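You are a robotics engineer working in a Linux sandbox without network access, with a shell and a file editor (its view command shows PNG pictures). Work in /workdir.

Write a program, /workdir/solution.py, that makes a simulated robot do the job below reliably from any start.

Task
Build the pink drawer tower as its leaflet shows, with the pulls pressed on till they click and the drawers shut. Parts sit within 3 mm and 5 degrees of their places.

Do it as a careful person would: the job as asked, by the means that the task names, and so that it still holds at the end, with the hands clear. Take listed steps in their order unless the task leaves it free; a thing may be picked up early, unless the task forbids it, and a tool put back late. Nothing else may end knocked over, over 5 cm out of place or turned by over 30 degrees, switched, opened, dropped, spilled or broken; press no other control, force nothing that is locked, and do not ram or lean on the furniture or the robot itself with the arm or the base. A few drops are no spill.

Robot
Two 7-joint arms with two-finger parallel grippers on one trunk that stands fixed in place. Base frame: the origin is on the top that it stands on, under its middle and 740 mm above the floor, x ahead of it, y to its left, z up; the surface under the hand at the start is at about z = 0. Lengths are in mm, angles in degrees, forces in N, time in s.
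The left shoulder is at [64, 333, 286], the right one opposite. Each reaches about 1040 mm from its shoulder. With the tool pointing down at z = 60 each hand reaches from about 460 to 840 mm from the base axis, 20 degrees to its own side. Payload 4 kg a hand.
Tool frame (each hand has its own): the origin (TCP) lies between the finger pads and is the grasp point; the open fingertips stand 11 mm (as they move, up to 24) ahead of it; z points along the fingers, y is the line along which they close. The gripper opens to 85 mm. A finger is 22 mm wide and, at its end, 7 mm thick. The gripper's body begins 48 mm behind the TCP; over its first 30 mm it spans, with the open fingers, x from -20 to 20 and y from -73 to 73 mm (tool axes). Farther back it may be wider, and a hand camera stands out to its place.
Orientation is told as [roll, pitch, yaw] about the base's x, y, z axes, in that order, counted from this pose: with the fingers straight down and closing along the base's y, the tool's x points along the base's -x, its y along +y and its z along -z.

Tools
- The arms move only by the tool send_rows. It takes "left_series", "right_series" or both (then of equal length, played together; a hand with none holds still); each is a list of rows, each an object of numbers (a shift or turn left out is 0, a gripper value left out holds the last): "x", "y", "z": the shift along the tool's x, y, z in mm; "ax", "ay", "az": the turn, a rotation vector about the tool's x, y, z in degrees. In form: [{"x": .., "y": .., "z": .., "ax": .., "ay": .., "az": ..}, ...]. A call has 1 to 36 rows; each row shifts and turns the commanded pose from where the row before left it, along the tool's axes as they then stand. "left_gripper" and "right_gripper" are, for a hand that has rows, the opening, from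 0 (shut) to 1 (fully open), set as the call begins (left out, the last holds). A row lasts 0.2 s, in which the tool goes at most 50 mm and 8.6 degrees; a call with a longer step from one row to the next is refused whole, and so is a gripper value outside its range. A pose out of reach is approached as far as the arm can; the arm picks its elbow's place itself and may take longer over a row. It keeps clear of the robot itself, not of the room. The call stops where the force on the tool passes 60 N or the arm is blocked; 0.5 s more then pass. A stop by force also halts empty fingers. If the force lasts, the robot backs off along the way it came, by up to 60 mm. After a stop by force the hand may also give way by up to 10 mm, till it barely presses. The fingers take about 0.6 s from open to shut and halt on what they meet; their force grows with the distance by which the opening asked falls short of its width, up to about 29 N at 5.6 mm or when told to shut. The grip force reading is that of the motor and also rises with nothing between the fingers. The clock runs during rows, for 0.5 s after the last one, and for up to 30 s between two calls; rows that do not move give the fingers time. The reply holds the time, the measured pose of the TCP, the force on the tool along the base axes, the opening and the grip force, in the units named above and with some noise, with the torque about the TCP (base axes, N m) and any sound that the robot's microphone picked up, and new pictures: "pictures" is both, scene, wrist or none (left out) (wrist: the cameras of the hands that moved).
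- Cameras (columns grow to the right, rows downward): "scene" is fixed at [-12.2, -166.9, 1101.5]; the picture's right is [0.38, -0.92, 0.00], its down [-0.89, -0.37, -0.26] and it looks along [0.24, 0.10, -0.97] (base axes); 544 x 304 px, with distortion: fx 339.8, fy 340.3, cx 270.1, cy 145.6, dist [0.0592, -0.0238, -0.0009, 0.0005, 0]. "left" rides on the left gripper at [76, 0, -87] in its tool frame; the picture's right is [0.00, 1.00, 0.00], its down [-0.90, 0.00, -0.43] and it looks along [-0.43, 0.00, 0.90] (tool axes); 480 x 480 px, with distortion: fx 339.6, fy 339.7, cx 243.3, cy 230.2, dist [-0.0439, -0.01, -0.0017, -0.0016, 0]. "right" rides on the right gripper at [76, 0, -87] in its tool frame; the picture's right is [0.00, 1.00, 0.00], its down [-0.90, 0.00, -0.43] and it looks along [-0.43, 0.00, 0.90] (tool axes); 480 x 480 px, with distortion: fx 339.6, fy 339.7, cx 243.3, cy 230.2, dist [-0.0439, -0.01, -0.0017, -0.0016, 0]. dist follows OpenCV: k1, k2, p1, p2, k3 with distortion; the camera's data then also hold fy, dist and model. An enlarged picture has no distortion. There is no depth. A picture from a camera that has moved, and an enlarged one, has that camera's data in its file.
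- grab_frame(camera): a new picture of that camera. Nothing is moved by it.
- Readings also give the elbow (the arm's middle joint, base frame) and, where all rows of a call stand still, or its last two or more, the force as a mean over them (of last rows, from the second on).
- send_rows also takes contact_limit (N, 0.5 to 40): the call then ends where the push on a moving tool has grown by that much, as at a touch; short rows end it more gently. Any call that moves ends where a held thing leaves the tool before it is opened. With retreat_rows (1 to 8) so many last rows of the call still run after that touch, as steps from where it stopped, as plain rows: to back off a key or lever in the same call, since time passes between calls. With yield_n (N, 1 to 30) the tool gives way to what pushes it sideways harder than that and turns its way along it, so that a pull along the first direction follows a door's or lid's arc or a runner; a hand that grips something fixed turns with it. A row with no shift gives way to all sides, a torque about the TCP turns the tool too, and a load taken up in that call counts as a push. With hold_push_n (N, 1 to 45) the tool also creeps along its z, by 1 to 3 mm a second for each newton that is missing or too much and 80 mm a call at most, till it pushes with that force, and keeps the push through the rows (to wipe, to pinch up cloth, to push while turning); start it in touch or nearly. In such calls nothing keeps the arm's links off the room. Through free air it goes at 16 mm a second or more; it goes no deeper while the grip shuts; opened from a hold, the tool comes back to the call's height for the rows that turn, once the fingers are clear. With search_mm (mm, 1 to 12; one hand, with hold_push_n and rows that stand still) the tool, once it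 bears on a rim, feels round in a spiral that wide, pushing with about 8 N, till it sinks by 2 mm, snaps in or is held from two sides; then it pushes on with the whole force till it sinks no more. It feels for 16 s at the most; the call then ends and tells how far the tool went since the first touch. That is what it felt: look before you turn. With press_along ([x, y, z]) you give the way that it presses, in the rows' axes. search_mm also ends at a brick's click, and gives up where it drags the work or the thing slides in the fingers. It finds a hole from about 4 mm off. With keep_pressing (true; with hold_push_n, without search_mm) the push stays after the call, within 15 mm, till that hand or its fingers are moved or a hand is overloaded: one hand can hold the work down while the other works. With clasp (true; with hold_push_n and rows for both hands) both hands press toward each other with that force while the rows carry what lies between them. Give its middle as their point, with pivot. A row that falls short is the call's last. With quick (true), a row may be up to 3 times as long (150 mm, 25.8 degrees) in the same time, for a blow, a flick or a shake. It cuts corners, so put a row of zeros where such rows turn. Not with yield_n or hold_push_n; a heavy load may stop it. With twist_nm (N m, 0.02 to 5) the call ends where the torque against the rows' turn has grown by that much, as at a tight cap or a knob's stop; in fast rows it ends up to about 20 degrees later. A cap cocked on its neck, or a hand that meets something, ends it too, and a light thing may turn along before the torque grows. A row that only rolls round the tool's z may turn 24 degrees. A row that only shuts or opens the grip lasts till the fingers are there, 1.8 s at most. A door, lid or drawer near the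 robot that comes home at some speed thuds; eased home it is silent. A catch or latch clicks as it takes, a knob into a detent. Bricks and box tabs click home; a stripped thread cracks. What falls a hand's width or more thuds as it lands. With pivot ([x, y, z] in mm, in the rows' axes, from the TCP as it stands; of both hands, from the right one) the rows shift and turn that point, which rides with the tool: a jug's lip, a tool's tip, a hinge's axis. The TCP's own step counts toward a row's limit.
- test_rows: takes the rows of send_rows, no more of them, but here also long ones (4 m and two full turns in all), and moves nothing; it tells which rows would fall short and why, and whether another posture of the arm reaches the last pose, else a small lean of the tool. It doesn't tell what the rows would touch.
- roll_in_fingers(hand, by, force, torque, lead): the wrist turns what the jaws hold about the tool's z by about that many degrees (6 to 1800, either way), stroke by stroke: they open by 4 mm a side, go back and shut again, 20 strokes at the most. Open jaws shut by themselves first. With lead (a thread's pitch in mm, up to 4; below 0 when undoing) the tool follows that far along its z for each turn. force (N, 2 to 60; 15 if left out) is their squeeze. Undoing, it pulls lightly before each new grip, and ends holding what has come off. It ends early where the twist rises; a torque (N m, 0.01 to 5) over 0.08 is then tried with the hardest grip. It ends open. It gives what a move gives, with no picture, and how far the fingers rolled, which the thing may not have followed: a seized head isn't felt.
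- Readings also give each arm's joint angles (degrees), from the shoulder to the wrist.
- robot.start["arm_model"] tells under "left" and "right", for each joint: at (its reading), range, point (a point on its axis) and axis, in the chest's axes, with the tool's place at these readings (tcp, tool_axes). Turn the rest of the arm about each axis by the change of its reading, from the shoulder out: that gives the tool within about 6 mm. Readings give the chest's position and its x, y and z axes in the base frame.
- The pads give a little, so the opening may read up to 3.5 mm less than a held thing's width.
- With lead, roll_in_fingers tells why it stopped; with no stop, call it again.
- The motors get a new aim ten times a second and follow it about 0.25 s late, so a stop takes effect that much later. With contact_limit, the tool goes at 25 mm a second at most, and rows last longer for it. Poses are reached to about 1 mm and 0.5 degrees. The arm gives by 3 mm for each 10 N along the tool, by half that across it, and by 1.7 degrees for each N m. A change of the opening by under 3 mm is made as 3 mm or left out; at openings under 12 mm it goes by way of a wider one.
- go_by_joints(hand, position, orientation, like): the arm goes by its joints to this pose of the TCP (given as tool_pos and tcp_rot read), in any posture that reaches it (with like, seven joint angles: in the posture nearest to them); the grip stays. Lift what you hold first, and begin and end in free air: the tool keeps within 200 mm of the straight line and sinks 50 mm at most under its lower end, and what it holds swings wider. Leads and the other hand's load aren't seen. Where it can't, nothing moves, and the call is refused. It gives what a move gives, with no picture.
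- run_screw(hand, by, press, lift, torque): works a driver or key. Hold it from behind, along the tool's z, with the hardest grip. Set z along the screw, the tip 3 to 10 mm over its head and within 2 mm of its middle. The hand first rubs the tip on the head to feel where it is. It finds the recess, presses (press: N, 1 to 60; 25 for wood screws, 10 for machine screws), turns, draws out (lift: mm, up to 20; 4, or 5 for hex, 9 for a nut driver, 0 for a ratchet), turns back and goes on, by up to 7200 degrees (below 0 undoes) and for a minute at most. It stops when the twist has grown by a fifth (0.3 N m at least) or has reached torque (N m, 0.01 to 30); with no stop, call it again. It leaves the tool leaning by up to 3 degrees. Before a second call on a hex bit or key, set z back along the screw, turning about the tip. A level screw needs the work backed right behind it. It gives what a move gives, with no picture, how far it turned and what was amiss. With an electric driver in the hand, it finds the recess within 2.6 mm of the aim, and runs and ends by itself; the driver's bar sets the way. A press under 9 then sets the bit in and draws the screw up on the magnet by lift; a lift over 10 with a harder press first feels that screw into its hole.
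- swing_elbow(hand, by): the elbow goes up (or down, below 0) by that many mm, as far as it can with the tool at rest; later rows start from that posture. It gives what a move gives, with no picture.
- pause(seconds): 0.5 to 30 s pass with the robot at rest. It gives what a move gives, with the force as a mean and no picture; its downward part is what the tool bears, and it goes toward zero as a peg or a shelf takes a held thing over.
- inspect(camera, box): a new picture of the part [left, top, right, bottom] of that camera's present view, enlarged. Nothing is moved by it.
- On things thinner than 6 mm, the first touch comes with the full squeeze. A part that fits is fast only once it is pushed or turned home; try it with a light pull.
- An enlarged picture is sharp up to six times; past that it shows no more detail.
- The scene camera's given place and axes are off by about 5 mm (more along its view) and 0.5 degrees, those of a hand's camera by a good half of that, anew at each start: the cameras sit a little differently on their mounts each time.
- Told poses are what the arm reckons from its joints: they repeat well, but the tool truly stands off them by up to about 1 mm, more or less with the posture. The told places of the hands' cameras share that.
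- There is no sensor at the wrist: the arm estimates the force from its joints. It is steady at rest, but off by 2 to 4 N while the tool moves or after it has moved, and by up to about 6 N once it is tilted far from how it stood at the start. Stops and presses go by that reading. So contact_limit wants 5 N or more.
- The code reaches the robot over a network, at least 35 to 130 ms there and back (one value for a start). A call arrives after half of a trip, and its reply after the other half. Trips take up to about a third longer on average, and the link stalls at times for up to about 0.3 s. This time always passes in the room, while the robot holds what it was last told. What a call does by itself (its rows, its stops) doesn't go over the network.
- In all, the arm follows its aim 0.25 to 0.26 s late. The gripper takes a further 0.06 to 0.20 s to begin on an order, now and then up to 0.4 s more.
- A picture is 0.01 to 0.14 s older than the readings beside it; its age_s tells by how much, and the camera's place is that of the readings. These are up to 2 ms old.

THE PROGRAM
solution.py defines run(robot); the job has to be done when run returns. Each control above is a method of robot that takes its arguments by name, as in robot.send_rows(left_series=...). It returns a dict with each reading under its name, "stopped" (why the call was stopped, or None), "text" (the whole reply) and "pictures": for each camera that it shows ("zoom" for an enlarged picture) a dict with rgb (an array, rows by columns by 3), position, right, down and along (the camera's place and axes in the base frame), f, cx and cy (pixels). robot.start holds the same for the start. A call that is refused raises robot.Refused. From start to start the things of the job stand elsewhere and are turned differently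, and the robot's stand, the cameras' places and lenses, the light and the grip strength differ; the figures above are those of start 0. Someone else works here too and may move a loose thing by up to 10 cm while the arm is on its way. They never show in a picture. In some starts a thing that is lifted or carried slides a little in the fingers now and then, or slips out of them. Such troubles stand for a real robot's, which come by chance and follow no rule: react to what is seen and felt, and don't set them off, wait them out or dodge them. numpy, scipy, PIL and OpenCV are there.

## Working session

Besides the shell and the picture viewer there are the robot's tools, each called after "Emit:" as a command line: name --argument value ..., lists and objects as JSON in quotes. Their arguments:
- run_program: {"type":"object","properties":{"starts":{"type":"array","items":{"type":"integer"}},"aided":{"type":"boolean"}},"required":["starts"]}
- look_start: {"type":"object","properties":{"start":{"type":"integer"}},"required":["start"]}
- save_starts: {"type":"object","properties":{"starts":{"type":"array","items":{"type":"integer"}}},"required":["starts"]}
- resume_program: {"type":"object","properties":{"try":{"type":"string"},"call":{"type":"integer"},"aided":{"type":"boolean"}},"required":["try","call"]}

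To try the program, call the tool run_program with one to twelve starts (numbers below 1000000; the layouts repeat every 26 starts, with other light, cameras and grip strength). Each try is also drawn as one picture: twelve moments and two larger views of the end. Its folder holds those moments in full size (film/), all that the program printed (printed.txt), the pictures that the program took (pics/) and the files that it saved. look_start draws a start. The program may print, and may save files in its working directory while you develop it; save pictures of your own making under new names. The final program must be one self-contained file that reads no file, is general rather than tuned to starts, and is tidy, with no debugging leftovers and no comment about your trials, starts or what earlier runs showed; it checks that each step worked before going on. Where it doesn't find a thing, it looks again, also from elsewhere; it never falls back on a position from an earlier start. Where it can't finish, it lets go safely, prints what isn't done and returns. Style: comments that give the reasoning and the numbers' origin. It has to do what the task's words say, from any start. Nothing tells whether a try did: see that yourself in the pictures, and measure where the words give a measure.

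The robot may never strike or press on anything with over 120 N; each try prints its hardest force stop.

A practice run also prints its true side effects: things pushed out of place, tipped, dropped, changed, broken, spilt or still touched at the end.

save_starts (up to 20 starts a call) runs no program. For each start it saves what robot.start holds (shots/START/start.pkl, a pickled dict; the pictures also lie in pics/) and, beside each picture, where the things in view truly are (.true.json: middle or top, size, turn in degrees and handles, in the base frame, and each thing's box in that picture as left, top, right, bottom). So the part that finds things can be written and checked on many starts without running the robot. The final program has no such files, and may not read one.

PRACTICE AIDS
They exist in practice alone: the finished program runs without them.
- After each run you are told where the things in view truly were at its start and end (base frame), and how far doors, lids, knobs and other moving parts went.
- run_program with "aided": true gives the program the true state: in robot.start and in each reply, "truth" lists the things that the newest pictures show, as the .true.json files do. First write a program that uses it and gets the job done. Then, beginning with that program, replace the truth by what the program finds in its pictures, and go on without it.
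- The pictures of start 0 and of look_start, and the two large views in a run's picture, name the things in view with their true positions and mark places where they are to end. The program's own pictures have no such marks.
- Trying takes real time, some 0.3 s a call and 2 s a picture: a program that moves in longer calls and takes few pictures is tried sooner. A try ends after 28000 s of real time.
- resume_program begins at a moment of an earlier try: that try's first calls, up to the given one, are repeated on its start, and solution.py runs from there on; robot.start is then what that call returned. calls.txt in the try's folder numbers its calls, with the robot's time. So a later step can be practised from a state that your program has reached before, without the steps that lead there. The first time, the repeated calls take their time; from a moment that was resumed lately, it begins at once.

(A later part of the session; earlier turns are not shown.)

```bash
cd /workdir && cat src/30_vision.py
```

```text
# ------------------------------------------------------------------ pictures

COLOURS = ['pink', 'white', 'yellow', 'teal', 'board']
WOOD = np.array([0.18, -0.27], np.float32)  # the table's log(red / green) and log(blue / green) in neutral light


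def ramp(value, low, high):
    return np.clip((value - low) / (high - low), 0, 1)


def disc(radius):
    return cv2.getStructuringElement(cv2.MORPH_ELLIPSE, (2 * int(round(radius)) + 1,) * 2)


def fill(image, points, value):
    cv2.fillConvexPoly(image, cv2.convexHull(np.int32(16 * points)), float(value), shift=4)


def sample(image, uv):
    """Bilinear values of an image at an array of (column, row) places."""
    flat_uv = np.ascontiguousarray(uv, np.float32).reshape(-1, 2)
    count = len(flat_uv)
    grid = np.resize(flat_uv, (count // 1024 + 1, 1024, 2))
    values = cv2.remap(image, grid, None, cv2.INTER_LINEAR, borderMode=cv2.BORDER_REPLICATE)
    return values.reshape(-1, *image.shape[2:])[:count].reshape(uv.shape[:-1] + image.shape[2:])


class Picture:
    """A picture with its camera; `blinds` are (pose, boxes) of the robot's parts that stand in the view."""

    def __init__(self, data, mount=np.eye(4), blinds=()):
        self.told = np.eye(4)
        axes = np.c_[data['right'], data['down'], data['along']]
        self.told[:3, :3], self.told[:3, 3] = Rotation.from_matrix(axes).as_matrix(), data['position']
        self.mount, self.blinds = mount, list(blinds)
        self.f = np.array([data['f'], data.get('fy', data['f'])])
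        self.centre = np.array([data['cx'], data['cy']])
        self.dist = np.asarray(data.get('dist', np.zeros(5)), float)
        self.rgb = np.asarray(data['rgb'])
        self.size = np.array(self.rgb.shape[1::-1])
        self._cache = {}

    @property
    def pose(self):
        return self.told @ self.mount

    def pixel(self, local):
        """Pixels of points given in the camera's own frame."""
        xy = local[..., :2] / np.maximum(local[..., 2:], 1e-3)
        xy = np.clip(xy, -1.5, 1.5)  # the lens model folds back far outside the view
        x, y = xy[..., 0], xy[..., 1]
        k1, k2, p1, p2, k3 = self.dist
        r2 = x * x + y * y
        radial = 1 + r2 * (k1 + r2 * (k2 + r2 * k3))
        xy = np.stack([x * radial + 2 * p1 * x * y + p2 * (r2 + 2 * x * x),
                       y * radial + p1 * (r2 + 2 * y * y) + 2 * p2 * x * y], -1)
        return xy * self.f + self.centre

    def project(self, points):
        return self.pixel(apply(inv(self.pose), points))

    def within(self, uv, margin=0.0):
        return np.all((uv >= margin) & (uv <= self.size - 1 - margin), axis=-1)

    def ray(self, uv):
        K = np.array([[self.f[0], 0, self.centre[0]], [0, self.f[1], self.centre[1]], [0, 0, 1]])
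        xy = cv2.undistortPoints(np.reshape(uv, (-1, 1, 2)).astype(float), K, self.dist).reshape(np.shape(uv))
        return unit(np.concatenate([xy, np.ones(xy.shape[:-1] + (1,))], -1) @ self.pose[:3, :3].T)

    def on_level(self, uv, z):
        ray, eye = self.ray(uv), self.pose[:3, 3]
        return eye + ray * ((z - eye[2]) / np.minimum(ray[..., 2:], -1e-3))

    def _kept(self, key, make):
        if key not in self._cache:
            self._cache[key] = make()
        return self._cache[key]

    def logs(self):
        """Logarithms of the colours: shade and exposure then only add a constant."""
        return self._kept('logs', lambda: np.log(cv2.GaussianBlur(self.rgb.astype(np.float32), (0, 0), 0.8) + 6))

    def channels(self):
        """Brightness and two colour differences, in which edges are measured."""
        mix = np.array([[0.33, 0.33, 0.33], [0.5, -1.0, 0.5], [0.7, 0.0, -0.7]], np.float32)
        return self._kept('channels', lambda: self.logs() @ mix.T)

    def tints(self):
        """Redness and blueness, counted from the table's, which takes out the camera's colour cast."""
        def make():
            r, g, b = np.moveaxis(self.logs(), -1, 0)
            tints, wood = np.stack([r - g, b - g], -1), WOOD
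            for reach in (0.16, 0.1):
                table = tints[::4, ::4][(norm(tints[::4, ::4] - wood) < reach) & (g[::4, ::4] > 3.3)]
                if len(table) > 500:
                    wood = np.median(table, axis=0)
            return np.moveaxis(tints - wood, -1, 0)
        return self._kept('tints', make)

    def colour(self, name):
        """How surely each pixel has a colour, from 0 to 1. Counted from the table, white lies at (-0.19, 0.26),
        pink at (0.25, 0.3), or (0.3, 0) where the table lights it, teal beyond (-0.5, 0.2) and yellow beyond (0, -0.45)."""
        def make():
            red, blue = self.tints()
            if name == 'pink':
                return ramp(blue + 0.8 * red, 0.13, 0.25) * ramp(red, -0.12, -0.02)
            if name == 'teal':
                return ramp(red, -0.35, -0.55) * ramp(blue, -0.05, 0.08)
            if name == 'yellow':
                return cv2.dilate(ramp(blue, -0.17, -0.32) * ramp(red, 0.35, 0.22), disc(1))  # glare pales a divider's narrow top
            if name == 'white':
                return ramp(blue, 0.09, 0.18) * ramp(red, 0.0, -0.1) * ramp(red, -0.45, -0.3)
            if name == 'board':
                return ramp(blue, 0.09, 0.05) * ramp(abs(red), 0.2, 0.12)
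            return ramp(abs(blue), 0.13, 0.07) * ramp(abs(red + 0.3 * blue), 0.08, 0.04)
        return self._kept(name, lambda: make().astype(np.float32))

    def open_view(self):
        """1 where no part of the robot stands in the view."""
        def make():
            mask, back = np.ones(self.rgb.shape[:2], np.uint8), inv(self.pose)
            for pose, boxes in self.blinds:
                for box in boxes:
                    local = apply(back @ pose, skin([box], 40))
                    local = local[local[:, 2] > 0.3 * norm(local)]
                    if len(local) > 2:
                        cv2.fillConvexPoly(mask, cv2.convexHull(np.int32(self.pixel(local))), 0)
            return cv2.erode(mask, np.ones((13, 13), np.uint8), borderValue=1).astype(np.float32)
        return self._kept('open', make)

    def shows(self, points, margin=2.0):
        """The pixels of points, and which of them are in plain view."""
        local = apply(inv(self.pose), points)
        uv = self.pixel(local)
        return uv, self.within(uv, margin) & (local[..., 2] > 0) & (sample(self.open_view(), uv) > 0.5)

    def ground(self, level, corner, cells, cell):
        """The pixels of a level grid (rows along y), and a weight that is 1 for a view straight down and 0 for none.
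        Only every fourth cell is worked out; those between follow smoothly."""
        coarse = -(-np.asarray(cells) // 4)
        ticks = [corner[k] + cell * (4 * np.arange(coarse[k]) + 1.5) for k in (0, 1)]
        grid = np.stack(np.meshgrid(*ticks, [level]), -1)[:, :, 0]
        local = apply(inv(self.pose), grid)
        steep = np.maximum(unit(self.pose[:3, 3] - grid)[..., 2], 0) ** 8 * (local[..., 2] > 0.5 * norm(local))
        uv, steep = (cv2.resize(np.float32(a), None, fx=4, fy=4)[:cells[1], :cells[0]] for a in (self.pixel(local), steep))
        return uv, steep * cv2.remap(self.open_view(), uv, None, cv2.INTER_NEAREST)

    def edge_maps(self, blur):
        """For 8 directions: how near each pixel is to an edge that runs across that direction."""
        def make():
            c = self.channels()
            gx, gy = (cv2.Sobel(c, cv2.CV_32F, *d, scale=1 / 8) for d in ((1, 0), (0, 1)))
            xx, yy, xy = dot(gx, gx), dot(gy, gy), dot(gx, gy)
            across = 0.5 * np.arctan2(2 * xy, xx - yy)
            size = np.sqrt(xx + yy)
            strength = size / (size + 0.03) * (size >= 0.7 * cv2.dilate(size, np.ones((3, 3), np.uint8)))
            reach = cv2.getStructuringElement(cv2.MORPH_ELLIPSE, (2 * blur + 1,) * 2)
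            return np.stack([cv2.GaussianBlur(cv2.dilate(strength * np.cos(across - a) ** 8, reach), (0, 0), 0.6 * blur)
                             for a in np.float32(np.arange(8) * np.pi / 8)])
        return self._kept(('edges', blur), make)


def hidden(points, eye, solids, grow=0.0):
    """Which points have one of the solids, (pose, boxes) each, between them and the eye."""
    out = np.zeros(len(points), bool)
    for pose, boxes in solids:
        back = inv(pose)
        start = np.float32(apply(back, points).T[:, None])
        step = np.float32(apply(back, eye)[:, None, None]) - start + np.float32(1e-12)
        a, b = ((np.float32(side.T[..., None]) - start) / step for side in (boxes[:, 0] - grow, boxes[:, 1] + grow))
        enter, leave = np.minimum(a, b).max(0), np.maximum(a, b).min(0)
        out |= ((enter < leave) & (leave > 0) & (enter < 1)).any(0)
    return out


class Outline:
    """The edge points of a group of parts that one picture should show.
    `members` are (shape, pose within the group); `others` are solids that may hide them."""

    def __init__(self, members, pose, picture, others=()):
        self.picture = picture
        eye = picture.pose[:3, 3]
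        own = [(pose @ place, shape.boxes) for shape, place in members]
        found = []
        for shape, place in members:
            e, T = shape.edges, pose @ place
            point, tangent, n1, n2 = apply(T, e[:, :3]), *(e[:, k:k + 3] @ T[:3, :3].T for k in (3, 6, 9))
            view = unit(eye - point)
            f1, f2 = dot(n1, view), dot(n2, view)
            contour = (f1 > 0) != (f2 > 0)
            # On a bevel the contour lies where the view grazes it, and a crease in its middle.
            out = unit(np.where(contour[:, None], n1 * abs(f2)[:, None] + n2 * abs(f1)[:, None], n1 + n2))
            point = point + e[:, 12:13] * (out - (n1 + n2) / (1 + dot(n1, n2))[:, None])
            keep = contour | ((f1 > 0) & (e[:, 13] == 0))
            keep &= picture.within(picture.project(point), 3) & (abs(dot(tangent, view)) < 0.985)
            rows = np.c_[point, tangent, out, contour, e[:, 14] * norm(np.cross(tangent, view)),
                         np.full(len(e), COLOURS.index(shape.colour))]
            found.append(rows[keep])
        rows = np.vstack(found)
        rows = rows[~hidden(rows[:, :3] + 0.5 * rows[:, 6:9], eye, own, -0.1)]
        rows = rows[~hidden(rows[:, :3] + 0.8 * unit(eye - rows[:, :3]), eye, others, 0.2)]
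        rows = rows[~hidden(rows[:, :3], eye, picture.blinds, 1.0)]
        world = rows[:, :3]
        self.points, self.contour, self.length = apply(inv(pose), world), rows[:, 9] > 0, rows[:, 10]
        self.colours = rows[:, 11].astype(int)
        self.uv = picture.project(world)
        along = unit(picture.project(world + 0.1 * rows[:, 3:6]) - self.uv)
        normal = np.c_[along[:, 1], -along[:, 0]]
        outward = dot(picture.project(world + 0.1 * rows[:, 6:9]) - self.uv, normal) >= 0
        self.normal = np.where(outward[:, None], normal, -normal)
        self.scale = picture.f[0] / norm(world - eye)  # pixels to the mm
        # Edges that fall within two pixels of each other share one edge in the picture.
        gaps, reach = np.float32(self.uv[:, None] - self.uv), 2.5 * self.scale
        across, lengthwise = dot(gaps, np.float32(self.normal)), dot(gaps, np.float32(along))
        crowd = (np.exp(-0.125 * across ** 2) * np.maximum(1 - abs(lengthwise) / np.float32(reach), 0)).T @ self.length / 2.5
        self.weight = self.length * np.where(self.contour, 1.0, 0.6) / np.maximum(crowd, 1) ** 1.5
        # Errors of neighbouring points go together: 20 mm of edge count as one reading good to 0.15 mm or half a pixel.
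        self.firmness = self.weight / 20 / (0.5 ** 2 + (0.15 * self.scale) ** 2)

    def colour_at(self, uv):
        """The colour map of each point's own part, at places shaped (..., points, 2)."""
        return sum((self.colours == k) * sample(self.picture.colour(COLOURS[k]), uv) for k in np.unique(self.colours))

    def flow(self, pose, axes):
        """Pixels that each point moves for each of the six small motions in the frame `axes`."""
        local = apply(inv(axes) @ pose, self.points)
        steps = [0 * local] + [e + 0 * local for e in np.eye(3)] + [local @ np.radians(np.cross(e, np.eye(3))) for e in np.eye(3)]
        uv = self.picture.project(apply(axes, local + 0.01 * np.array(steps)))
        return np.moveaxis(uv[1:] - uv[0], 0, -1) / 0.01

    def gradient(self, pose, axes):
        """The same across each point's edge."""
        return np.einsum('nd,ndk->nk', self.normal, self.flow(pose, axes))

    def peaks(self, reach):
        """Offsets along each point's normal, and how much each looks like this edge."""
        steps = np.arange(-reach - 1, reach + 1.01, 0.5)
        uv = self.uv + steps[:, None, None] * self.normal
        side = np.c_[-self.normal[:, 1], self.normal[:, 0]]
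        profile = sum(sample(self.picture.channels(), uv + k * side) for k in (-1.5, 0, 1.5)) / 3
        slope = norm(profile[2:] - profile[:-2])
        left, mid, right = slope[:-2], slope[1:-1], slope[2:]
        offset = steps[2:-2, None] + 0.25 * (left - right) / np.minimum(left - 2 * mid + right, -1e-6)
        uv = uv[2:-2]
        inner, outer = self.colour_at(uv - 2.5 * self.normal), self.colour_at(uv + 2.5 * self.normal)
        # A contour has the part's colour inside and counts more with another outside; a crease has it on both sides.
        # Light from the neighbours tints a part, so the wrong colour only weakens an edge.
        fits = np.where(self.contour, inner * (1 - P['outer'] * outer), np.sqrt(inner * outer))
        strength = mid ** 2 / (mid ** 2 + P['s0'] ** 2) * (0.6 + 0.4 * mid / (mid + 0.1))
        return offset, np.where((mid > left) & (mid >= right), strength * (P['floor'] + (1 - P['floor']) * fits), 0.0), fits


P = dict(floor=0.5, outer=0.35, s0=0.02, region=0.25, sfloor=0.5, splain=0.3)


def sweep(members, pose, pictures, others, axes, spans, count):
    """The best few poses on a grid: `spans` gives (reach, step) for some of the six motions in the frame `axes`."""
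    ticks = [np.arange(-int(r / s), int(r / s) + 1) * s for r, s in spans.values()]
    grid = np.array(list(itertools.product(*ticks)))
    score = np.zeros(len(grid))
    for picture in pictures:
        o = Outline(members, pose, picture, others)
        if len(o.uv) < 8:
            continue
        flow = o.flow(pose, axes)[:, :, list(spans)]
        J = np.einsum('nd,ndk->nk', o.normal, flow) * [s for _, s in spans.values()]
        pixels_a_step, say = np.median(abs(J).sum(1)), leverage(J, o.firmness, 0.1 * np.eye(len(spans)))
        weight = P['splain'] * o.weight + (1 - P['splain']) * say / say.sum() * o.weight.sum()
        maps = picture.edge_maps(int(np.clip(round(0.4 * pixels_a_step), 1, 4)))
        bins = np.round(np.arctan2(o.normal[:, 1], o.normal[:, 0]) / (np.pi / 8)).astype(int) % 8
        aside = np.float32((0.7 * o.scale + 1.5)[:, None] * o.normal)
        for part in np.array_split(np.arange(len(grid)), len(grid) // 300 + 1):
            uv = np.float32(o.uv.ravel() + grid[part] @ flow.reshape(-1, len(spans)).T).reshape(len(part), -1, 2)
            col, row = (np.clip(np.int32(uv[..., k] + 0.5), 0, picture.size[k] - 1) for k in (0, 1))
            inner, outer, edge = o.colour_at(uv - aside), o.colour_at(uv + aside), maps[bins, row, col]
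            score[part] += (edge * (P['sfloor'] + (1 - P['sfloor']) * inner)) @ weight + (inner - outer) @ (P['region'] * o.contour * weight)
    peaks = np.flatnonzero(score >= ndimage.maximum_filter(score.reshape([len(t) for t in ticks]), 3).ravel())
    steps = grid[peaks[np.argsort(-score[peaks])[:count]]] @ np.eye(6)[list(spans)]
    return [tidy(axes @ nudge(six) @ inv(axes) @ pose) for six in steps]


def pull_of_edges(o, width):
    """Each point's offset to its likeliest edge, the trust in it, and how well its colour fits."""
    offset, strength, colour = o.peaks(np.ceil(2.5 * width))
    likely = strength * np.exp(-0.5 * (offset / width) ** 2)
    best = likely.argmax(0), np.arange(len(o.uv))
    return offset[best], likely[best], colour[best]


def leverage(J, weights, stiffness):
    """How much of a pose each edge point decides. The ends of a long thin part are short, but they alone fix it lengthwise."""
    return weights * dot(J @ np.linalg.inv(stiffness + J.T @ (J * weights[:, None])), J)


class Fit:
    """Moves a group of parts from the pose `start` till its edges lie on those of the pictures.
    `spread` is the doubt of `prior` in the six motions of the frame `axes`. Gives the pose, the length of edge
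    that is `seen`, the share of it that was found (`match`), and a `merit` by which to compare fits."""

    WIDTHS = (3.0, 3.0, 2.0, 2.0, 1.4, 1.0, 1.0, 1.0)

    def __init__(self, members, prior, pictures, spread, others, axes, start):
        to_axes, self.pose = inv(prior) @ axes, start
        stiffness = np.diag(1 / np.square(spread))
        self.seen = self.match = self.merit = 0.0
        self.plain = self.colour = self.doubt = 0.0  # dev
        for width in self.WIDTHS:
            here = self.pose @ to_axes
            off, rows, self.pairs = six_of(inv(axes) @ here), [], []
            for o in (Outline(members, self.pose, picture, others) for picture in pictures):
                if len(o.uv):
                    offset, trust, colour = pull_of_edges(o, width)
                    rows.append((o.gradient(self.pose, here), offset, trust, colour, o.weight, o.firmness))
                    self.pairs.append((o, o.uv + offset[:, None] * o.normal, trust * o.firmness))
            if not rows:
                return
            J, offset, trust, colour, weight, firmness = map(np.concatenate, zip(*rows))
            pulls = J.T * trust * firmness
            self.pose = tidy(here @ nudge(np.linalg.solve(stiffness + pulls @ J, pulls @ offset - stiffness @ off)) @ inv(to_axes))
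        self.seen, say = weight.sum(), leverage(J, 0.5 * firmness, stiffness)
        share = P['plain'] * weight / self.seen + (1 - P['plain']) * say / say.sum()
        self.match = trust @ share * ramp(colour @ weight / self.seen, 0.05, 0.4)
        self.merit = self.seen * (self.match - 0.25) - P['pen'] * off @ stiffness @ off
        self.plain, self.colour = trust @ weight / self.seen, colour @ weight / self.seen  # dev
        self.doubt = np.sqrt(np.diag(np.linalg.inv(stiffness + pulls @ J)))  # dev


P['pen'] = 2.0
P['plain'] = 0.3


def best_fit(members, prior, pictures, spread, others, axes, spans, count=3):
    """The best of the fits from a sweep's `count` best poses and, if more than one is asked for, from the prior itself."""
    starts = sweep(members, prior, pictures, others, axes, spans, count) + [prior] * (count > 1)
    fit = max((Fit(members, prior, pictures, spread, others, axes, start) for start in starts), key=lambda f: f.merit)
    fit.args = (members, prior, pictures, spread, others, axes, spans)  # dev
    return fit


def fit_mount(fits):
    """The camera's true place on its mount, and the pose of a plate on the table, from fits of that plate to one picture each,
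    with the hand turned different ways. The mount is off by about 4 mm and 0.3 degrees."""
    mount, pose = fits[0].pairs[0][0].picture.mount, fits[0].pose
    stiffness = np.diag(1 / np.square([4, 4, 4, 0.3, 0.3, 0.3, 50, 50, 0.3, 0.1, 0.1, 20]))
    for _ in range(4):
        H, g = stiffness.copy(), -stiffness @ np.r_[six_of(mount), six_of(inv(flat(*pose[:2, 3], 0, yaw_of(pose))) @ pose)]
        for o, targets, w in (pair for fit in fits for pair in fit.pairs):
            o.picture.mount = mount
            J = np.c_[-o.gradient(pose, o.picture.pose), o.gradient(pose, pose)]
            miss = dot(targets - o.picture.project(apply(pose, o.points)), o.normal)
            H, g = H + J.T @ (J * w[:, None]), g + J.T @ (w * miss)
        step = np.linalg.solve(H, g)
        mount, pose = mount @ nudge(step[:6]), pose @ nudge(step[6:])
    return mount, pose
```

```bash
cd /workdir && cat src/40_robot.py
```

```text
# ------------------------------------------------------------------ the robot's own shape


def tip_ahead(opening):
    """How far the fingertips stand ahead of the TCP (found by touching the table)."""
    return float(np.interp(opening, [0, 12, 25, 38, 51, 68, 85], [24.2, 24.5, 24.0, 23.0, 20.8, 16.9, 11.0]))


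def finger_boxes(opening, palm=48):
    """Pads, finger backs, their linkage and the palm, which begins `palm` mm behind the TCP, in the tool frame."""
    tip, half = tip_ahead(opening), opening / 2
    knuckle, crank = half + 32, 63 + 0.14 * opening
    boxes = []
    for k in (-1, 1):
        boxes += [[[-11, k * half, tip - 38], [11, k * (half + 7.5), tip]],
                  [[-8, k * (half + 7.5), tip - 38], [8, k * (half + 14), tip - 6]]]
        for z0, z1, wide in ((37, 50, 16), (50, 65, 20), (65, 80, 20), (80, 110, 20)):
            outer = np.interp(z1, [45, 90], [knuckle, crank])
            inner = np.interp(z1, [42, 85], [half, min(half, 6)])
            boxes.append([[-wide, k * inner, tip - z1], [wide, k * outer, tip - z0]])
    boxes.append([[-20, -40, -78], [20, 40, -palm]])
    return np.sort(np.array(boxes, float), axis=1)


def finger_blinds(opening):
    """What of the gripper hides things from its own camera, which sees past the palm's round shoulder."""
    return finger_boxes(opening, 57)


# The gripper's round body, the hand camera on its bracket, the wrist and the sensor housing on it.
WRIST_BOXES = np.array([[[-38, -27, -150], [38, 27, -78]], [[-27, -38, -150], [27, 38, -78]],
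                        [[30, -17, -130], [98, 17, -78]], [[-46, -46, -350], [46, 46, -150]],
                        [[40, -48, -172], [80, 48, -130]]], float)

# The mast between the arms: its foot, its clamp and its pole, which leans backwards.
MAST_BOXES = np.array([[[-52, -52, 0], [52, 52, 70]], [[-125, -26, 70], [84, 26, 115]],
                       [[-90, -22, 115], [22, 22, 330]], [[-200, -22, 330], [-40, 22, 700]]], float)


class Chain:
    """One arm's joints, to know beforehand what it reaches and where its links go."""

    def __init__(self, model, chest):
        self.at, self.range = np.array(model['at']), np.array(model['range'])
        self.points, self.axes = apply(chest, model['point']), unit(np.array(model['axis']) @ chest[:3, :3].T)
        home = shift(*model['tcp'])
        home[:3, :3] = np.array(model['tool_axes']).T
        self.home = tidy(chest @ home)
        self.handed = np.sign(self.axes[6] @ self.home[:3, 2])  # the arms' joints count opposite ways
        self.shoulder = np.r_[self.points[0, :2], self.points[1, 2]]

    def forward(self, q):
        """For rows of joint angles: the joints' points and axes, and the tool's pose."""
        R, t = np.tile(np.eye(3), (len(q), 1, 1)), np.zeros((len(q), 3))
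        points, axes = [], []
        for point, axis, angle in zip(self.points, self.axes, (q - self.at).T):
            points.append(R @ point + t)
            axes.append(R @ axis)
            R = R @ Rotation.from_rotvec(angle[:, None] * axis, degrees=True).as_matrix()
            t = points[-1] - R @ point
        tool = np.tile(np.eye(4), (len(q), 1, 1))
        tool[:, :3, :3], tool[:, :3, 3] = R @ self.home[:3, :3], R @ self.home[:3, 3] + t
        return np.stack(points, 1), np.stack(axes, 1), tool

    def solve(self, goals):
        """Joint angles with the elbow straight up (joint 3 at 0), and by how many degrees each stays clear of its ends."""
        goals = np.asarray(goals)
        wrist = goals[:, :3, 3] - 310 * goals[:, :3, 2] - self.shoulder
        q = np.tile([0.0, 30, 0, 90, 0, 60, 0], (len(goals), 1))
        q[:, 0] = np.degrees(np.arctan2(wrist[:, 1], wrist[:, 0])) * np.sign(self.axes[0, 2])
        free = [0, 1, 3, 4, 5]
        for _ in range(24):
            points, axes, tool = self.forward(q)
            ahead = tool[:, None, :3, 2]
            miss = np.c_[goals[:, :3, 3] - tool[:, :3, 3], 300 * (goals[:, :3, 2] - tool[:, :3, 2])]
            J = np.concatenate([np.cross(axes, tool[:, None, :3, 3] - points), 300 * np.cross(axes, ahead)], -1)[:, free]
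            step = np.degrees(np.linalg.solve(J @ J.transpose(0, 2, 1) + 50 * np.eye(5), J @ miss[..., None])[..., 0])
            q[:, free] += step * np.minimum(1, 20 / np.maximum(abs(step).max(1, keepdims=True), 1e-9))
            if abs(step).max() < 0.05:
                break
        roll = np.arctan2(dot(np.cross(tool[:, :3, 0], goals[:, :3, 0]), axes[:, 6]), dot(tool[:, :3, 0], goals[:, :3, 0]))
        q[:, 6] = np.degrees(roll)
        return q, np.where(norm(miss) < 3, self.slack(q), -norm(miss))

    def track(self, q, poses):
        """The joint angles at each of the poses, from each row of q on. Rows move the joints as little as can be,
        so the elbow drifts aside as the hand turns."""
        q, out = np.array(q, float, ndmin=2), []
        for pose in poses:
            for _ in range(2):
                points, axes, tool = self.forward(q)
                miss = np.c_[pose[:3, 3] - tool[:, :3, 3], Rotation.from_matrix(pose[:3, :3] @ tool[:, :3, :3].transpose(0, 2, 1)).as_rotvec()]
                J = np.concatenate([np.cross(axes, tool[:, None, :3, 3] - points), axes], -1).transpose(0, 2, 1)
                q = q + np.degrees(np.linalg.pinv(J) @ miss[..., None])[..., 0]
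            out.append(q)
        return np.stack(out, 1)

    def postures(self, pose):
        """Joint angles for one pose with the elbow straight up, and ever farther to either side."""
        out = [self.solve([pose])[0][0]]
        for side in (-1, 1):
            q = out[0]
            for _ in range(3):
                points, axes, tool = (a[0] for a in self.forward(q[None]))
                J = np.c_[np.cross(axes, tool[:3, 3] - points), axes].T
                idle = np.linalg.svd(J)[2][-1]
                q = self.track(q + 16 * side * idle * np.sign(idle[2]), [pose])[0, 0]
                out.append(q)
        return np.array(out)[[0, 1, 4, 2, 5, 3, 6]]

    def slack(self, q):
        """By how many degrees the joints stay clear of their ends."""
        slack = np.minimum(q - self.range[:, 0], self.range[:, 1] - q)
        slack[:, 3] = np.minimum(slack[:, 3], (q[:, 3] - 12) / 2)  # a stretched elbow has no reach to spare
        slack[:, 5] = np.minimum(slack[:, 5], q[:, 5] - 5)  # and a straight wrist can't turn every way
        return slack.min(1)

    def spine(self, q):
        """Points along the middle of the arm from its foot to its fingers; all of it lies within 55 mm of them."""
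        points, _, tool = self.forward(np.atleast_2d(q))
        ends = [points[:, 0] * [1, 1, 0]] + [points[:, k] for k in (1, 3, 5, 6)] + [apply_each(tool, p) for p in ([50, 0, -120], [0, 0, -20])]
        return np.concatenate([a[:, None] + (b - a)[:, None] * np.linspace(0, 1, 8)[:, None] for a, b in zip(ends, ends[1:])], 1)

    def polar(self, pose):
        """Bearing from the shoulder, distance from it and height."""
        x, y = pose[:2, 3] - self.shoulder[:2]
        return np.array([np.degrees(np.arctan2(y, x)), np.hypot(x, y), pose[2, 3]])

    def at_polar(self, pose, bearing, radius, z):
        pose = pose.copy()
        pose[:3, 3] = apply(flat(*self.shoulder[:2], z, bearing), [radius, 0, 0])
        return pose

    def swing(self, a, b, roll):
        """Poses from a to b round the shoulder; the hand turns the way that the last joint, now at `roll`, allows."""
        q = self.solve([a, b])[0]
        q[0, 6] = roll + wrap(q[0, 6] - roll)
        start, end = self.polar(a), self.polar(b)
        way = np.hypot(np.radians(end[0] - start[0]) * max(start[1], end[1]), norm(end[1:] - start[1:]))
        steps = int(max(way / 30, abs(q[1] - q[0]).max() / 8, (abs(q[1] - q[0]) @ [1, 0, 0, 0, 1, 0, 1] + norm(rotvec(inv(a) @ b))) / 16)) + 1
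        shares = np.arange(1, steps) / steps
        tools = self.forward(q[0] + shares[:, None] * (q[1] - q[0]))[2] if steps > 1 else []
        return [self.at_polar(tool, *(start + s * (end - start))) for tool, s in zip(tools, shares)] + [b]


def apply_each(poses, point):
    return poses[:, :3, :3] @ np.asarray(point, float) + poses[:, :3, 3]


# ------------------------------------------------------------------ moving


class Setback(Exception):
    """A step didn't work out, but may at another try."""


def between(a, b, mm, degrees):
    """Poses on the straight way from a to b (b included), with steps no longer than given."""
    rv = rotvec(inv(a) @ b)
    n = int(max(1, np.ceil(norm(b[:3, 3] - a[:3, 3]) / mm), np.ceil(norm(rv) / degrees)))
    return [shift(*(b[:3, 3] - a[:3, 3]) * k / n) @ a @ turn(rv * k / n) for k in range(1, n + 1)]


class Arm:
    """One arm: its readings, and the pose last commanded, on which rows build."""

    def __init__(self, rig, name):
        self.rig, self.name = rig, name
        start = rig.robot.start
        chest = shift(*start['chest position'])
        chest[:3, :3] = np.array(start['chest axes']).T
        self.chain = Chain(start['arm_model'][name], chest)
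        self.aim, self.mount = self.pose, np.eye(4)
        self.held, self.grasp, self.width = None, None, None  # the part in the hand, its pose there and its width
        self.sample = Picture(start['pictures'][name])
        self.told_camera = inv(self.pose) @ self.sample.told

    def reading(self, key):
        return np.array(self.rig.reply[f'{self.name}_{key}'], float)

    @property
    def pose(self):
        T = shift(*self.reading('tool_pos'))
        T[:3, :3] = Rotation.from_euler('xyz', self.reading('tcp_rot'), degrees=True).as_matrix()
        return T @ DOWN

    @property
    def opening(self):
        return float(self.reading('gripper_width'))

    @property
    def joints(self):
        return self.reading('joint angles')

    @property
    def camera(self):
        """The camera's pose in the tool frame."""
        return self.told_camera @ self.mount

    @property
    def points(self):
        """Points on the hand and on what it holds, in the tool frame; an empty hand gets room to open and shut."""
        if self.held:
            return np.vstack([finger_points(self.width), WRIST_POINTS, apply(self.grasp, self.held.shape.edges[::2, :3])])
        return np.vstack([finger_points(14), finger_points(50), finger_points(85), WRIST_POINTS])

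    def send(self, poses, opening=None, **options):
        """Plays the poses as rows. Returns why the arm stopped, or None."""
        if opening is not None:
            options[f'{self.name}_gripper'] = float(np.clip(opening / 85, 0, 1))
        poses = [p for a, b in zip([self.aim] + poses, poses) for p in between(a, b, 48, 8.4)]
        for first in range(0, len(poses), 36):
            rows = []
            for pose in poses[first:first + 36]:
                step = np.round(six_of(inv(self.aim) @ pose), 3)
                rows.append(dict(zip(('x', 'y', 'z', 'ax', 'ay', 'az'), map(float, step))))
                self.aim = tidy(self.aim @ nudge(step))
            stopped = self.rig.call('send_rows', **{f'{self.name}_series': rows}, **options)
            if stopped or 'hold_push_n' in options:
                self.aim = self.pose
            if stopped:
                return stopped
        return None

    def line(self, goal, mm=25.0, **options):
        return self.send(between(self.aim, goal, mm, 7.0), **options)

    def slide(self, by, mm=25.0, **options):
        return self.line(shift(*by) @ self.aim, mm, **options)

    def settle(self, goal, mm=0.35, degrees=0.3):
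        """The joints have play, so the aim is shifted till the reading meets the goal."""
        for _ in range(4):
            miss = six_of(inv(self.pose) @ goal)
            if norm(miss[:3]) < mm and norm(miss[3:]) < degrees:
                break
            self.send([self.aim @ nudge(0.8 * miss)] * 2)

    def fingers(self, opening):
        """The fingers need 0.6 s and may start 0.6 s late; the call itself adds 0.5 s."""
        return self.send([self.aim] * 4, opening)

    def let_go(self):
        part, self.held = self.held, None
        part.pose = self.pose @ self.grasp
        return part

    def snap(self, box=None):
        """A picture of the whole view, or an enlarged one of a box in it."""
        robot = self.rig.robot
        if box is None:
            data = robot.grab_frame(camera=self.name)['pictures'][self.name]
        else:
            data = robot.inspect(camera=self.name, box=[int(v) for v in box])['pictures']['zoom']
        picture = Picture(data, self.mount, self.rig.blinds())
        picture.arm = self
        return picture

    def foresee(self, pose):
        """What the camera would have in view with the tool at this pose."""
        picture = copy.copy(self.sample)
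        picture.told, picture.mount = pose @ self.told_camera, self.mount
        picture.blinds = [(pose, finger_blinds(self.width if self.held else self.opening))]
        return picture


class Rig:
    """The robot with its last readings."""

    def __init__(self, robot):
        self.robot, self.reply, self.heard = robot, robot.start, ''
        self.arms = [Arm(self, 'left'), Arm(self, 'right')]
        feet = [[[x - 50, y - 50, 0], [x + 50, y + 50, 350]] for x, y, _ in (arm.chain.shoulder for arm in self.arms)]
        self.trunk = np.r_[feet, MAST_BOXES]

    def call(self, name, **arguments):
        self.reply = getattr(self.robot, name)(**arguments)
        self.heard += str(self.reply.get('heard') or '')
        log_call(self, name, arguments)  # dev
        for arm in self.arms:
            if arm.held and arm.opening < 0.3 * arm.width:
                arm.aim = arm.pose
                part = arm.let_go()
                part.lost = True
                raise Setback(f'the {part.kind} slipped out of the fingers')
        return self.reply['stopped']

    def other(self, arm):
        return self.arms[arm is self.arms[0]]

    def blinds(self):
        """What of the robot may stand in a hand camera's view."""
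        return [(arm.pose, finger_blinds(arm.width if arm.held else arm.opening)) for arm in self.arms] + [(np.eye(4), self.trunk)]
```

```bash
cd /workdir && cat src/45_find.py src/50_world.py
```

```text
# ------------------------------------------------------------------ finding the parts

KIT = dict(base=1, wall=6, drawer=3, pull=3, divider=3, shelf=2, top=1, cup=1)


def lying(kind, rotation, support=0.0):
    """The pose of a part that is turned so and rests on a level support."""
    return shift(z=support - apply(rotation, SHAPES[kind].edges[:, :3])[:, 2].min()) @ rotation


# The ways in which the parts lie about. Walls stand in a rack 8 mm high and dividers in slots 4 mm above the table.
# A pull leans on its stem (30 degrees follow from its sizes) or stands on its flat back.
RESTS = {kind: [np.eye(4)] for kind in SHAPES}
RESTS.update(wall=[shift(z=8)], divider=[shift(z=4)], pull=[lying('pull', turn(X, a)) for a in (30.4, -90)])

# The ways in which a part can be laid on the bare table to be taken anew.
STOPS = {**RESTS, 'wall': [np.eye(4)], 'divider': [np.eye(4)]}


class Part:
    def __init__(self, kind, pose):
        self.kind, self.shape, self.pose = kind, SHAPES[kind], pose
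        self.host, self.lost = None, False  # the part that it is built into; whether its pose is only a guess

    @property
    def members(self):
        return [(self.shape, np.eye(4))]

    @property
    def solid(self):
        return self.pose, self.shape.boxes

    @property
    def middle(self):
        return apply(self.pose, self.shape.middle)

    @property
    def top(self):
        return apply(self.pose, self.shape.edges[:, :3])[:, 2].max()

    def overlaps(self, other):
        """Whether the two fill the same space, as two readings of one thing do."""
        return any(np.mean(box_distance(apply(inv(b.pose) @ a.pose, a.shape.edges[::3, :3]), b.shape.bounds[None]) < -0.5) > 0.1
                   for a, b in ((self, other), (other, self))) or norm(self.middle - other.middle) < 10


def members_of(parts, pose):
    """Parts that move as one, with their places in the frame `pose`."""
    return [(part.shape, inv(pose) @ part.pose) for part in parts]


def steepness(picture, points):
    """The cosine of the angle between the view and the vertical."""
    return unit(picture.pose[:3, 3] - points)[..., 2]


def best_views(pictures, part, count):
    """The pictures that show the part most fully and most steeply."""
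    points = apply(part.pose, part.shape.edges[::5, :3])
    worth = np.array([p.shows(points)[1].mean() ** 3 * steepness(p, part.middle) ** 2 for p in pictures])
    return [pictures[k] for k in np.argsort(-worth)[:count] if worth[k] > 0.2]


def plan_view(pictures, colour, level, corner, cells, cell):
    """A map of a colour at some height, rows along y; the steeper a view, the more it counts."""
    total, weight = np.zeros((2, cells[1], cells[0]), np.float32)
    for picture in pictures:
        uv, shown = picture.ground(level, corner, cells, cell)
        total += shown * cv2.remap(picture.colour(colour), uv, None, cv2.INTER_LINEAR)
        weight += shown
    return total / np.maximum(weight, 1e-3)


def stencil(kind, pose, cell):
    """The part seen from above, counting for it, in a border of 6 mm that counts against it."""
    shape = SHAPES[kind]
    half = int(norm(apply(pose, shape.edges[:, :3])[:, :2]).max() / cell) + 5
    mask = np.zeros((2 * half + 1,) * 2, np.uint8)
    for box in apply(pose, corners(shape.boxes)):
        fill(mask, box[:, :2] / cell + half, 1)
    border = cv2.dilate(mask, disc(6 / cell)) - mask
    return np.float32(mask / mask.sum() - border / border.sum())


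def hunches(kind, rest, pictures, low, high, cell=2.0):
    """Poses between the corners low and high at which the kind's colour has its outline, the likeliest first."""
    shape = SHAPES[kind]
    level = np.percentile(apply(rest, shape.edges[:, :3])[:, 2], 60)
    view = plan_view(pictures, shape.colour, level, low, np.int32((high - low) / cell), cell)
    yaws = np.arange(0, 180, 6) if shape.radius > 35 else [0]
    best, which = np.full(view.shape, -1, np.float32), np.zeros(view.shape)
    for yaw in yaws:
        score = cv2.filter2D(view, -1, stencil(kind, turn(Z, yaw) @ rest, cell), borderType=cv2.BORDER_CONSTANT)
        which[score > best], best = yaw, np.maximum(best, score)
    rows, cols = np.nonzero((best > 0.22) & (best >= ndimage.maximum_filter(best, int(40 / cell))))
    return [flat(low[0] + cell * c, low[1] + cell * r, 0, which[r, c]) @ rest
            for r, c in sorted(zip(rows, cols), key=lambda rc: -best[rc])[:KIT[kind] + 4]]


def settled(part):
    """The pose of the part in the way of resting that is nearest to its own, unless it leans on something."""
    pose, middle = part.pose, part.shape.middle
    for rest in sorted(RESTS[part.kind] + STOPS[part.kind], key=lambda r: abs(apply(r, middle)[2] - part.middle[2])):
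        if rest[2, :3] @ pose[2, :3] > np.cos(np.radians(6)) and abs(apply(rest, middle)[2] - part.middle[2]) < 4:
            level = turn(Z, yaw_of(pose @ inv(rest))) @ rest
            return shift(*(part.middle - apply(level, middle))[:2]) @ level
    return pose


def fit_resting(part, pictures, others=(), reach=6.0, angle=4.0, play=(0.05, 0.05), count=1):
    """Fits a part that has kept its way of lying, but for the `play` in its height and its tilt."""
    step, prior = max(1.5, reach / 8), settled(part)
    spans = {0: (reach, step), 1: (reach, step)}
    if play[0] > 2:
        spans[2] = (2 * play[0], play[0] / 2)
    if part.kind != 'cup':
        spans[5] = (angle, max(70 / part.shape.radius, angle / 12))
    axes = shift(*apply(prior, part.shape.middle))
    return best_fit(part.members, prior, pictures, (20, 20, play[0], play[1], play[1], 20), others, axes, spans, count)


def merit(fit):
    return fit.merit


def turnings(part):
    """The part's pose turned in all ways that look alike from above."""
    pivot = part.middle if part.kind == 'pull' else part.pose[:3, 3]
    yaws = dict(wall=[0], divider=[0], cup=[0], pull=range(0, 360, 45)).get(part.kind, range(0, 360, 90))
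    return [Part(part.kind, shift(*pivot) @ turn(Z, yaw) @ shift(*-pivot) @ part.pose) for yaw in yaws]


def confirm(part, pictures, doubt):
    """Moves a hunch onto the part and gives the merit of that; 0 if the pictures don't bear it out."""
    views, angle = best_views(pictures, part, 3), 24 if part.kind == 'pull' else 4
    if not views:
        return 0
    fits = [max((fit_resting(p, views[:1], reach=6 + part.shape.radius / 8, angle=angle) for p in turnings(part)), key=merit)]
    if fits[0].match < 0.33:
        return 0
    part.pose = fits[0].pose
    # The cameras' mounts may be off, so each picture gets a fit of its own. A print on a leaflet
    # stands higher than the table, so that the views disagree on its place.
    fits += [fit_resting(part, [view], reach=doubt) for view in views[1:]]
    agree = [norm(apply(f.pose, part.shape.middle) - part.middle) < doubt + 2 for f in fits]
    part.match = np.mean(np.multiply(agree, [f.match for f in fits]))
    return np.mean(np.multiply(agree, [merit(f) for f in fits])) if part.match > 0.3 else 0


def search(kinds, pictures, known, low, high, doubt=6.0):
    """Parts of these kinds that the pictures show besides the known ones, no more than the kit has."""
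    guesses = [Part(kind, pose) for kind in kinds for rest in RESTS[kind] for pose in hunches(kind, rest, pictures, low, high)]
    guesses = [(confirm(part, pictures, doubt), part) for part in guesses if not any(map(part.overlaps, known))]
    found = []
    for worth, part in sorted(guesses, key=lambda g: -g[0]):
        if worth > 0 and sum(p.kind == part.kind for p in known + found) < KIT[part.kind] and not any(map(part.overlaps, known + found)):
            found.append(part)
    return found


COMPASS = np.float32(circle(0, 0, 1, 24))


def girth(pixels):
    """The middle of a patch's convex outline, and how far the outline reaches from there in each direction."""
    reach = (np.float32(pixels) @ COMPASS.T).max(-2)
    middle = reach @ COMPASS * 2 / len(COMPASS)
    return middle, reach - middle @ COMPASS.T


def patch(picture, part, known):
    """The pixels of the patch of the part's colour that is largest and nearest to where the part should be."""
    mask = np.uint8(picture.colour(part.shape.colour) * picture.open_view() > 0.3)
    for other in (p for p in known if p.shape.colour == part.shape.colour and norm(p.middle - part.middle) < 150):
        for box in apply(other.pose, corners(other.shape.boxes + [[-1], [1]])):
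            fill(mask, picture.project(box), 0)
    mask = cv2.morphologyEx(cv2.morphologyEx(mask, cv2.MORPH_OPEN, disc(1)), cv2.MORPH_CLOSE, disc(3))
    count, labels, stats, middles = cv2.connectedComponentsWithStats(mask)
    size = part.shape.radius * picture.f[0] / norm(part.middle - picture.pose[:3, 3])
    worth = stats[1:, cv2.CC_STAT_AREA] / (1 + (norm(middles[1:] - picture.project(part.middle)) / size) ** 4)
    return np.argwhere(labels == 1 + worth.argmax())[:, ::-1] if count > 1 and worth.max() > 0.02 * size ** 2 else None


def attitudes(part, pictures, known, count=8):
    """Poses, turned any way at all, in which the part has the outlines that the pictures show of it."""
    seen = [(picture, *girth(pixels)) for picture in pictures for pixels in [patch(picture, part, known)] if pixels is not None]
    if not seen:
        return []
    # The point nearest to all lines of sight; where they leave its height open, it keeps the one it had.
    across = [(np.eye(3) - np.outer(*[picture.ray(middle)] * 2), picture.pose[:3, 3]) for picture, middle, _ in seen]
    across.append((0.003 * np.outer(Z, Z), part.middle))
    point = np.linalg.solve(sum(A for A, _ in across), sum(A @ eye for A, eye in across))
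    heart, dice = part.shape.hull.mean(0), np.random.default_rng(0)
    hull = np.unique(part.shape.hull, axis=0) - heart

    def misfit(turns):
        cloud = point + hull @ turns.as_matrix().transpose(0, 2, 1)
        return sum(np.mean((girth(picture.project(cloud))[1] - reach) ** 2, axis=1) for picture, _, reach in seen)

    turns, poses = Rotation.from_quat(dice.normal(size=(4000, 4))), []
    turns = turns[np.argsort(misfit(turns))]
    while len(poses) < count:
        best = turns[0]
        turns = turns[(turns * best.inv()).magnitude() > np.radians(30)]
        for degrees in (8, 4, 2):
            near = Rotation.from_rotvec(np.r_[[[0, 0, 0]], degrees * dice.normal(size=(80, 3))], degrees=True) * best
            best = near[misfit(near).argmin()]
        poses.append(shift(*point) @ turn(best.as_rotvec(degrees=True)) @ shift(*-heart))
    return poses


def fit_any(part, pictures, known):
    """Fits to a part that may lie any way, from each of its likely attitudes."""
    others, reach = [p.solid for p in known], 2 + part.shape.radius / 15
    return [best_fit(part.members, pose, pictures, (5, 5, 5, 10, 10, 10), others, shift(*apply(pose, part.shape.middle)),
                     {k: (reach, reach / 3) for k in range(3)}) for pose in attitudes(part, pictures, known)]


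def find_board(dividers, pictures):
    """The board has the table's colour, so it is looked for by its edges, round the dividers that stand in it."""
    middle = np.mean([d.pose[:3, 3] for d in dividers], axis=0)
    boards = [Part('board', flat(*middle[:2], 0, yaw_of(dividers[0].pose) + yaw)) for yaw in (0, 180)]
    fits = [fit_resting(board, best_views(pictures, board, 3), [d.solid for d in dividers]) for board in boards]
    return Part('board', max(fits, key=merit).pose)


# ------------------------------------------------------------------ what stands where
# The hands come and go from above, so a map of heights tells all that they may meet.


class Relief:
    """How high things that are no parts may stand on each spot: the leaflets, the other kit, the room's walls.
    Wherever a picture saw the table or a part, its line of sight is free; what no line has passed counts as taken."""

    CORNER, CELLS, CELL, UNSEEN = np.array([-200.0, -1100.0]), (240, 440), 5.0, 2000.0
    LEVELS = (300, 245, 200, 165, 135, 110, 90, 72, 56, 42, 30, 20, 11, 0)

    def __init__(self, rig):
        self.heights = np.full(self.CELLS[::-1], self.UNSEEN, np.float32)
        self.measured = self.distances = None
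        # The robot hides the table on its own side, where nothing else stands.
        y = [arm.chain.shoulder[1] for arm in rig.arms]
        self.clear(np.array([[x, side] for x in (-200, 120) for side in (min(y) - 100, max(y) + 100)]), 0)

    def clear(self, outline, height):
        limit = np.full_like(self.heights, self.UNSEEN)
        fill(limit, (outline - self.CORNER) / self.CELL, height)
        self.heights = np.minimum(self.heights, limit)

    def carve(self, picture, parts, doubt=1):
        """`doubt` is by how many pixels the camera's place may be off."""
        def solid(colour):
            return cv2.morphologyEx(np.uint8(picture.colour(colour) > 0.5), cv2.MORPH_CLOSE, disc(1))

        def covers(part, margin):
            mask, box = np.zeros(picture.rgb.shape[:2], np.uint8), part.shape.bounds + np.outer([-1, 1], [margin, margin, 0])
            local = apply(inv(picture.pose) @ part.pose, corners(box[None])[0])
            if local[:, 2].min() > 10:
                fill(mask, picture.pixel(local), 1)
            return mask

        # The height at which each pixel's line of sight ends.
        ends = np.where(cv2.morphologyEx(solid('table'), cv2.MORPH_OPEN, disc(3)), 0, self.UNSEEN).astype(np.float32)
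        for part in parts:
            layers = [(cv2.dilate(solid(part.shape.colour), disc(4)) & covers(part, 4), part.top - 2)]
            if part.kind in ('wall', 'divider'):  # their wooden racks are 12 mm high at most
                layers.append((cv2.dilate(solid('board'), disc(2)) & covers(part, 70 if part.kind == 'divider' else 25), 10))
            for mask, height in layers:
                ends = np.where(mask, np.minimum(ends, height), ends).astype(np.float32)
        ends = cv2.dilate(ends, disc(doubt))
        for level in self.LEVELS:
            uv, weight = picture.ground(level, self.CORNER, self.CELLS, self.CELL)
            free = (weight > 0.005) & (cv2.remap(ends, uv, None, cv2.INTER_NEAREST) <= level)
            self.heights[free] = np.minimum(self.heights[free], level)
        # What is less than 100 mm wide is no wall of the room, and nothing on the table is taller than a leaflet.
        wide = cv2.morphologyEx(np.uint8(self.heights == self.UNSEEN), cv2.MORPH_OPEN, disc(50 / self.CELL))
        self.heights = np.where(wide, self.heights, np.minimum(self.heights, self.LEVELS[0]))

    def from_walls(self, points):
        """How far points are from the room's walls, the leaflets and what has not been seen."""
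        if self.measured is not self.heights:
            self.measured = self.heights
            self.distances = self.CELL * cv2.distanceTransform(np.uint8(self.heights < self.UNSEEN), cv2.DIST_L2, cv2.DIST_MASK_PRECISE)
        return sample(self.distances, (points[..., :2] - self.CORNER) / self.CELL)

    def near_table(self, point):
        """Whether any table has been seen within 60 mm of the point."""
        col, row = np.int32((point[:2] - self.CORNER) / self.CELL)
        return self.heights[row - 12:row + 13, col - 12:col + 13].min() == 0

    def clear_under(self, part):
        box = part.shape.bounds + np.outer([-1, 1], [4, 4, 0])
        self.clear(apply(part.pose, corners(box[None])[0])[:, :2], 0)


class Terrain:
    """The heights of everything in a square, and how far points stand above them."""

    def __init__(self, relief, solids, centre, half, cell):
        self.corner, self.cell, self.maps = np.asarray(centre[:2], float) - half, cell, {}
        size = int(2 * half / cell)
        to_relief = np.c_[np.eye(2) * cell, self.corner - relief.CORNER] / relief.CELL
        self.heights = cv2.warpAffine(cv2.morphologyEx(relief.heights, cv2.MORPH_CLOSE, np.ones((2, 2))), to_relief, (size, size),
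                                      flags=cv2.INTER_NEAREST | cv2.WARP_INVERSE_MAP, borderValue=relief.UNSEEN)
        layer = np.zeros_like(self.heights)
        boxes = [box for pose, boxes in solids for box in apply(pose, corners(boxes))]
        for box in sorted(boxes, key=lambda b: b[:, 2].max()):
            fill(layer, (box[:, :2] - self.corner) / cell, box[:, 2].max())
        self.heights = np.maximum(self.heights, layer)

    def headroom(self, poses, points, margin):
        """For each pose: how far its points stay above all that lies within `margin` of them sideways."""
        if margin not in self.maps:
            self.maps[margin] = cv2.dilate(self.heights, disc(margin / self.cell))
        poses = np.float32(poses).reshape(-1, 4, 4)
        x, y, z = np.moveaxis(poses[:, :3, :3] @ np.float32(points.T) + poses[:, :3, 3:], 1, 0)
        col, row = (np.clip(np.int32((v - np.float32(c)) / np.float32(self.cell) + 0.5), 0, len(self.heights) - 1)
                    for v, c in zip((x, y), self.corner))
        return (z - self.maps[margin][row, col]).min(1)


class World:
    """The parts, loose or built in, and all else that the hands must keep off."""

    def __init__(self, rig):
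        self.rig, self.relief = rig, Relief(rig)
        self.parts, self.tower = [], []

    @property
    def loose(self):
        held = [arm.held for arm in self.rig.arms]
        return [p for p in self.parts if p not in self.tower and p not in held and not p.lost]

    def riders(self, part):
        """A part with all that is built into it."""
        return [part] + [rider for p in self.parts if p.host is part for rider in self.riders(p)]

    def move(self, part, pose):
        motion = pose @ inv(part.pose)
        for rider in self.riders(part):
            rider.pose = tidy(motion @ rider.pose)

    def solids(self, skip=()):
        return [p.solid for p in self.loose + self.tower if p not in skip]

    def elbow_room(self, arm, q):
        """The air between the arm and the room's walls; it is 65 mm thick up to the elbow and 50 mm at the wrist."""
        return (self.relief.from_walls(arm.chain.spine(q)[:, 8:32]) - np.interp(np.arange(24), [9, 15], [65, 50])).min(1)

    def reach(self, arm, poses):
        """Joint angles for the poses, and their slack; 2 mm of elbow room beyond the first 10 count as one degree."""
        q, slack = arm.chain.solve(poses)
        return q, np.minimum(slack, (self.elbow_room(arm, q) - 10) / 2)

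    def free_spots(self, part):
        """Bare spots of the table on which to lay a part down: roomy, off the tower and within easy reach of both arms."""
        terrain = self.terrain(skip=[part])
        room = terrain.cell * cv2.distanceTransform(np.uint8(terrain.heights < 12), cv2.DIST_L2, 5) - part.shape.radius
        bare = terrain.cell * cv2.distanceTransform(np.uint8(terrain.heights == 0), cv2.DIST_L2, 5) > part.shape.radius
        rows, cols = np.nonzero(bare & (room > 12))
        spots = np.c_[cols, rows] * terrain.cell + terrain.corner
        stretch = [abs(norm(spots - arm.chain.shoulder[:2]) - 470) for arm in self.rig.arms]
        worth = np.minimum(room[rows, cols], 70) - np.maximum(np.max(stretch, 0) - 150, 0) / 8 - np.min(stretch, 0) / 20
        fit = (spots[:, 0] > 170) & (norm(spots - self.tower[0].pose[:2, 3]) > 120 + part.shape.radius)
        while fit.any():
            best = spots[fit][worth[fit].argmax()]
            yield best
            fit &= norm(spots - best) > 120

    def terrain(self, centre=(400, 0), half=900.0, cell=4.0, skip=(), extra=()):
        return Terrain(self.relief, self.solids(skip) + [(np.eye(4), self.rig.trunk), *extra], centre, half, cell)
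```

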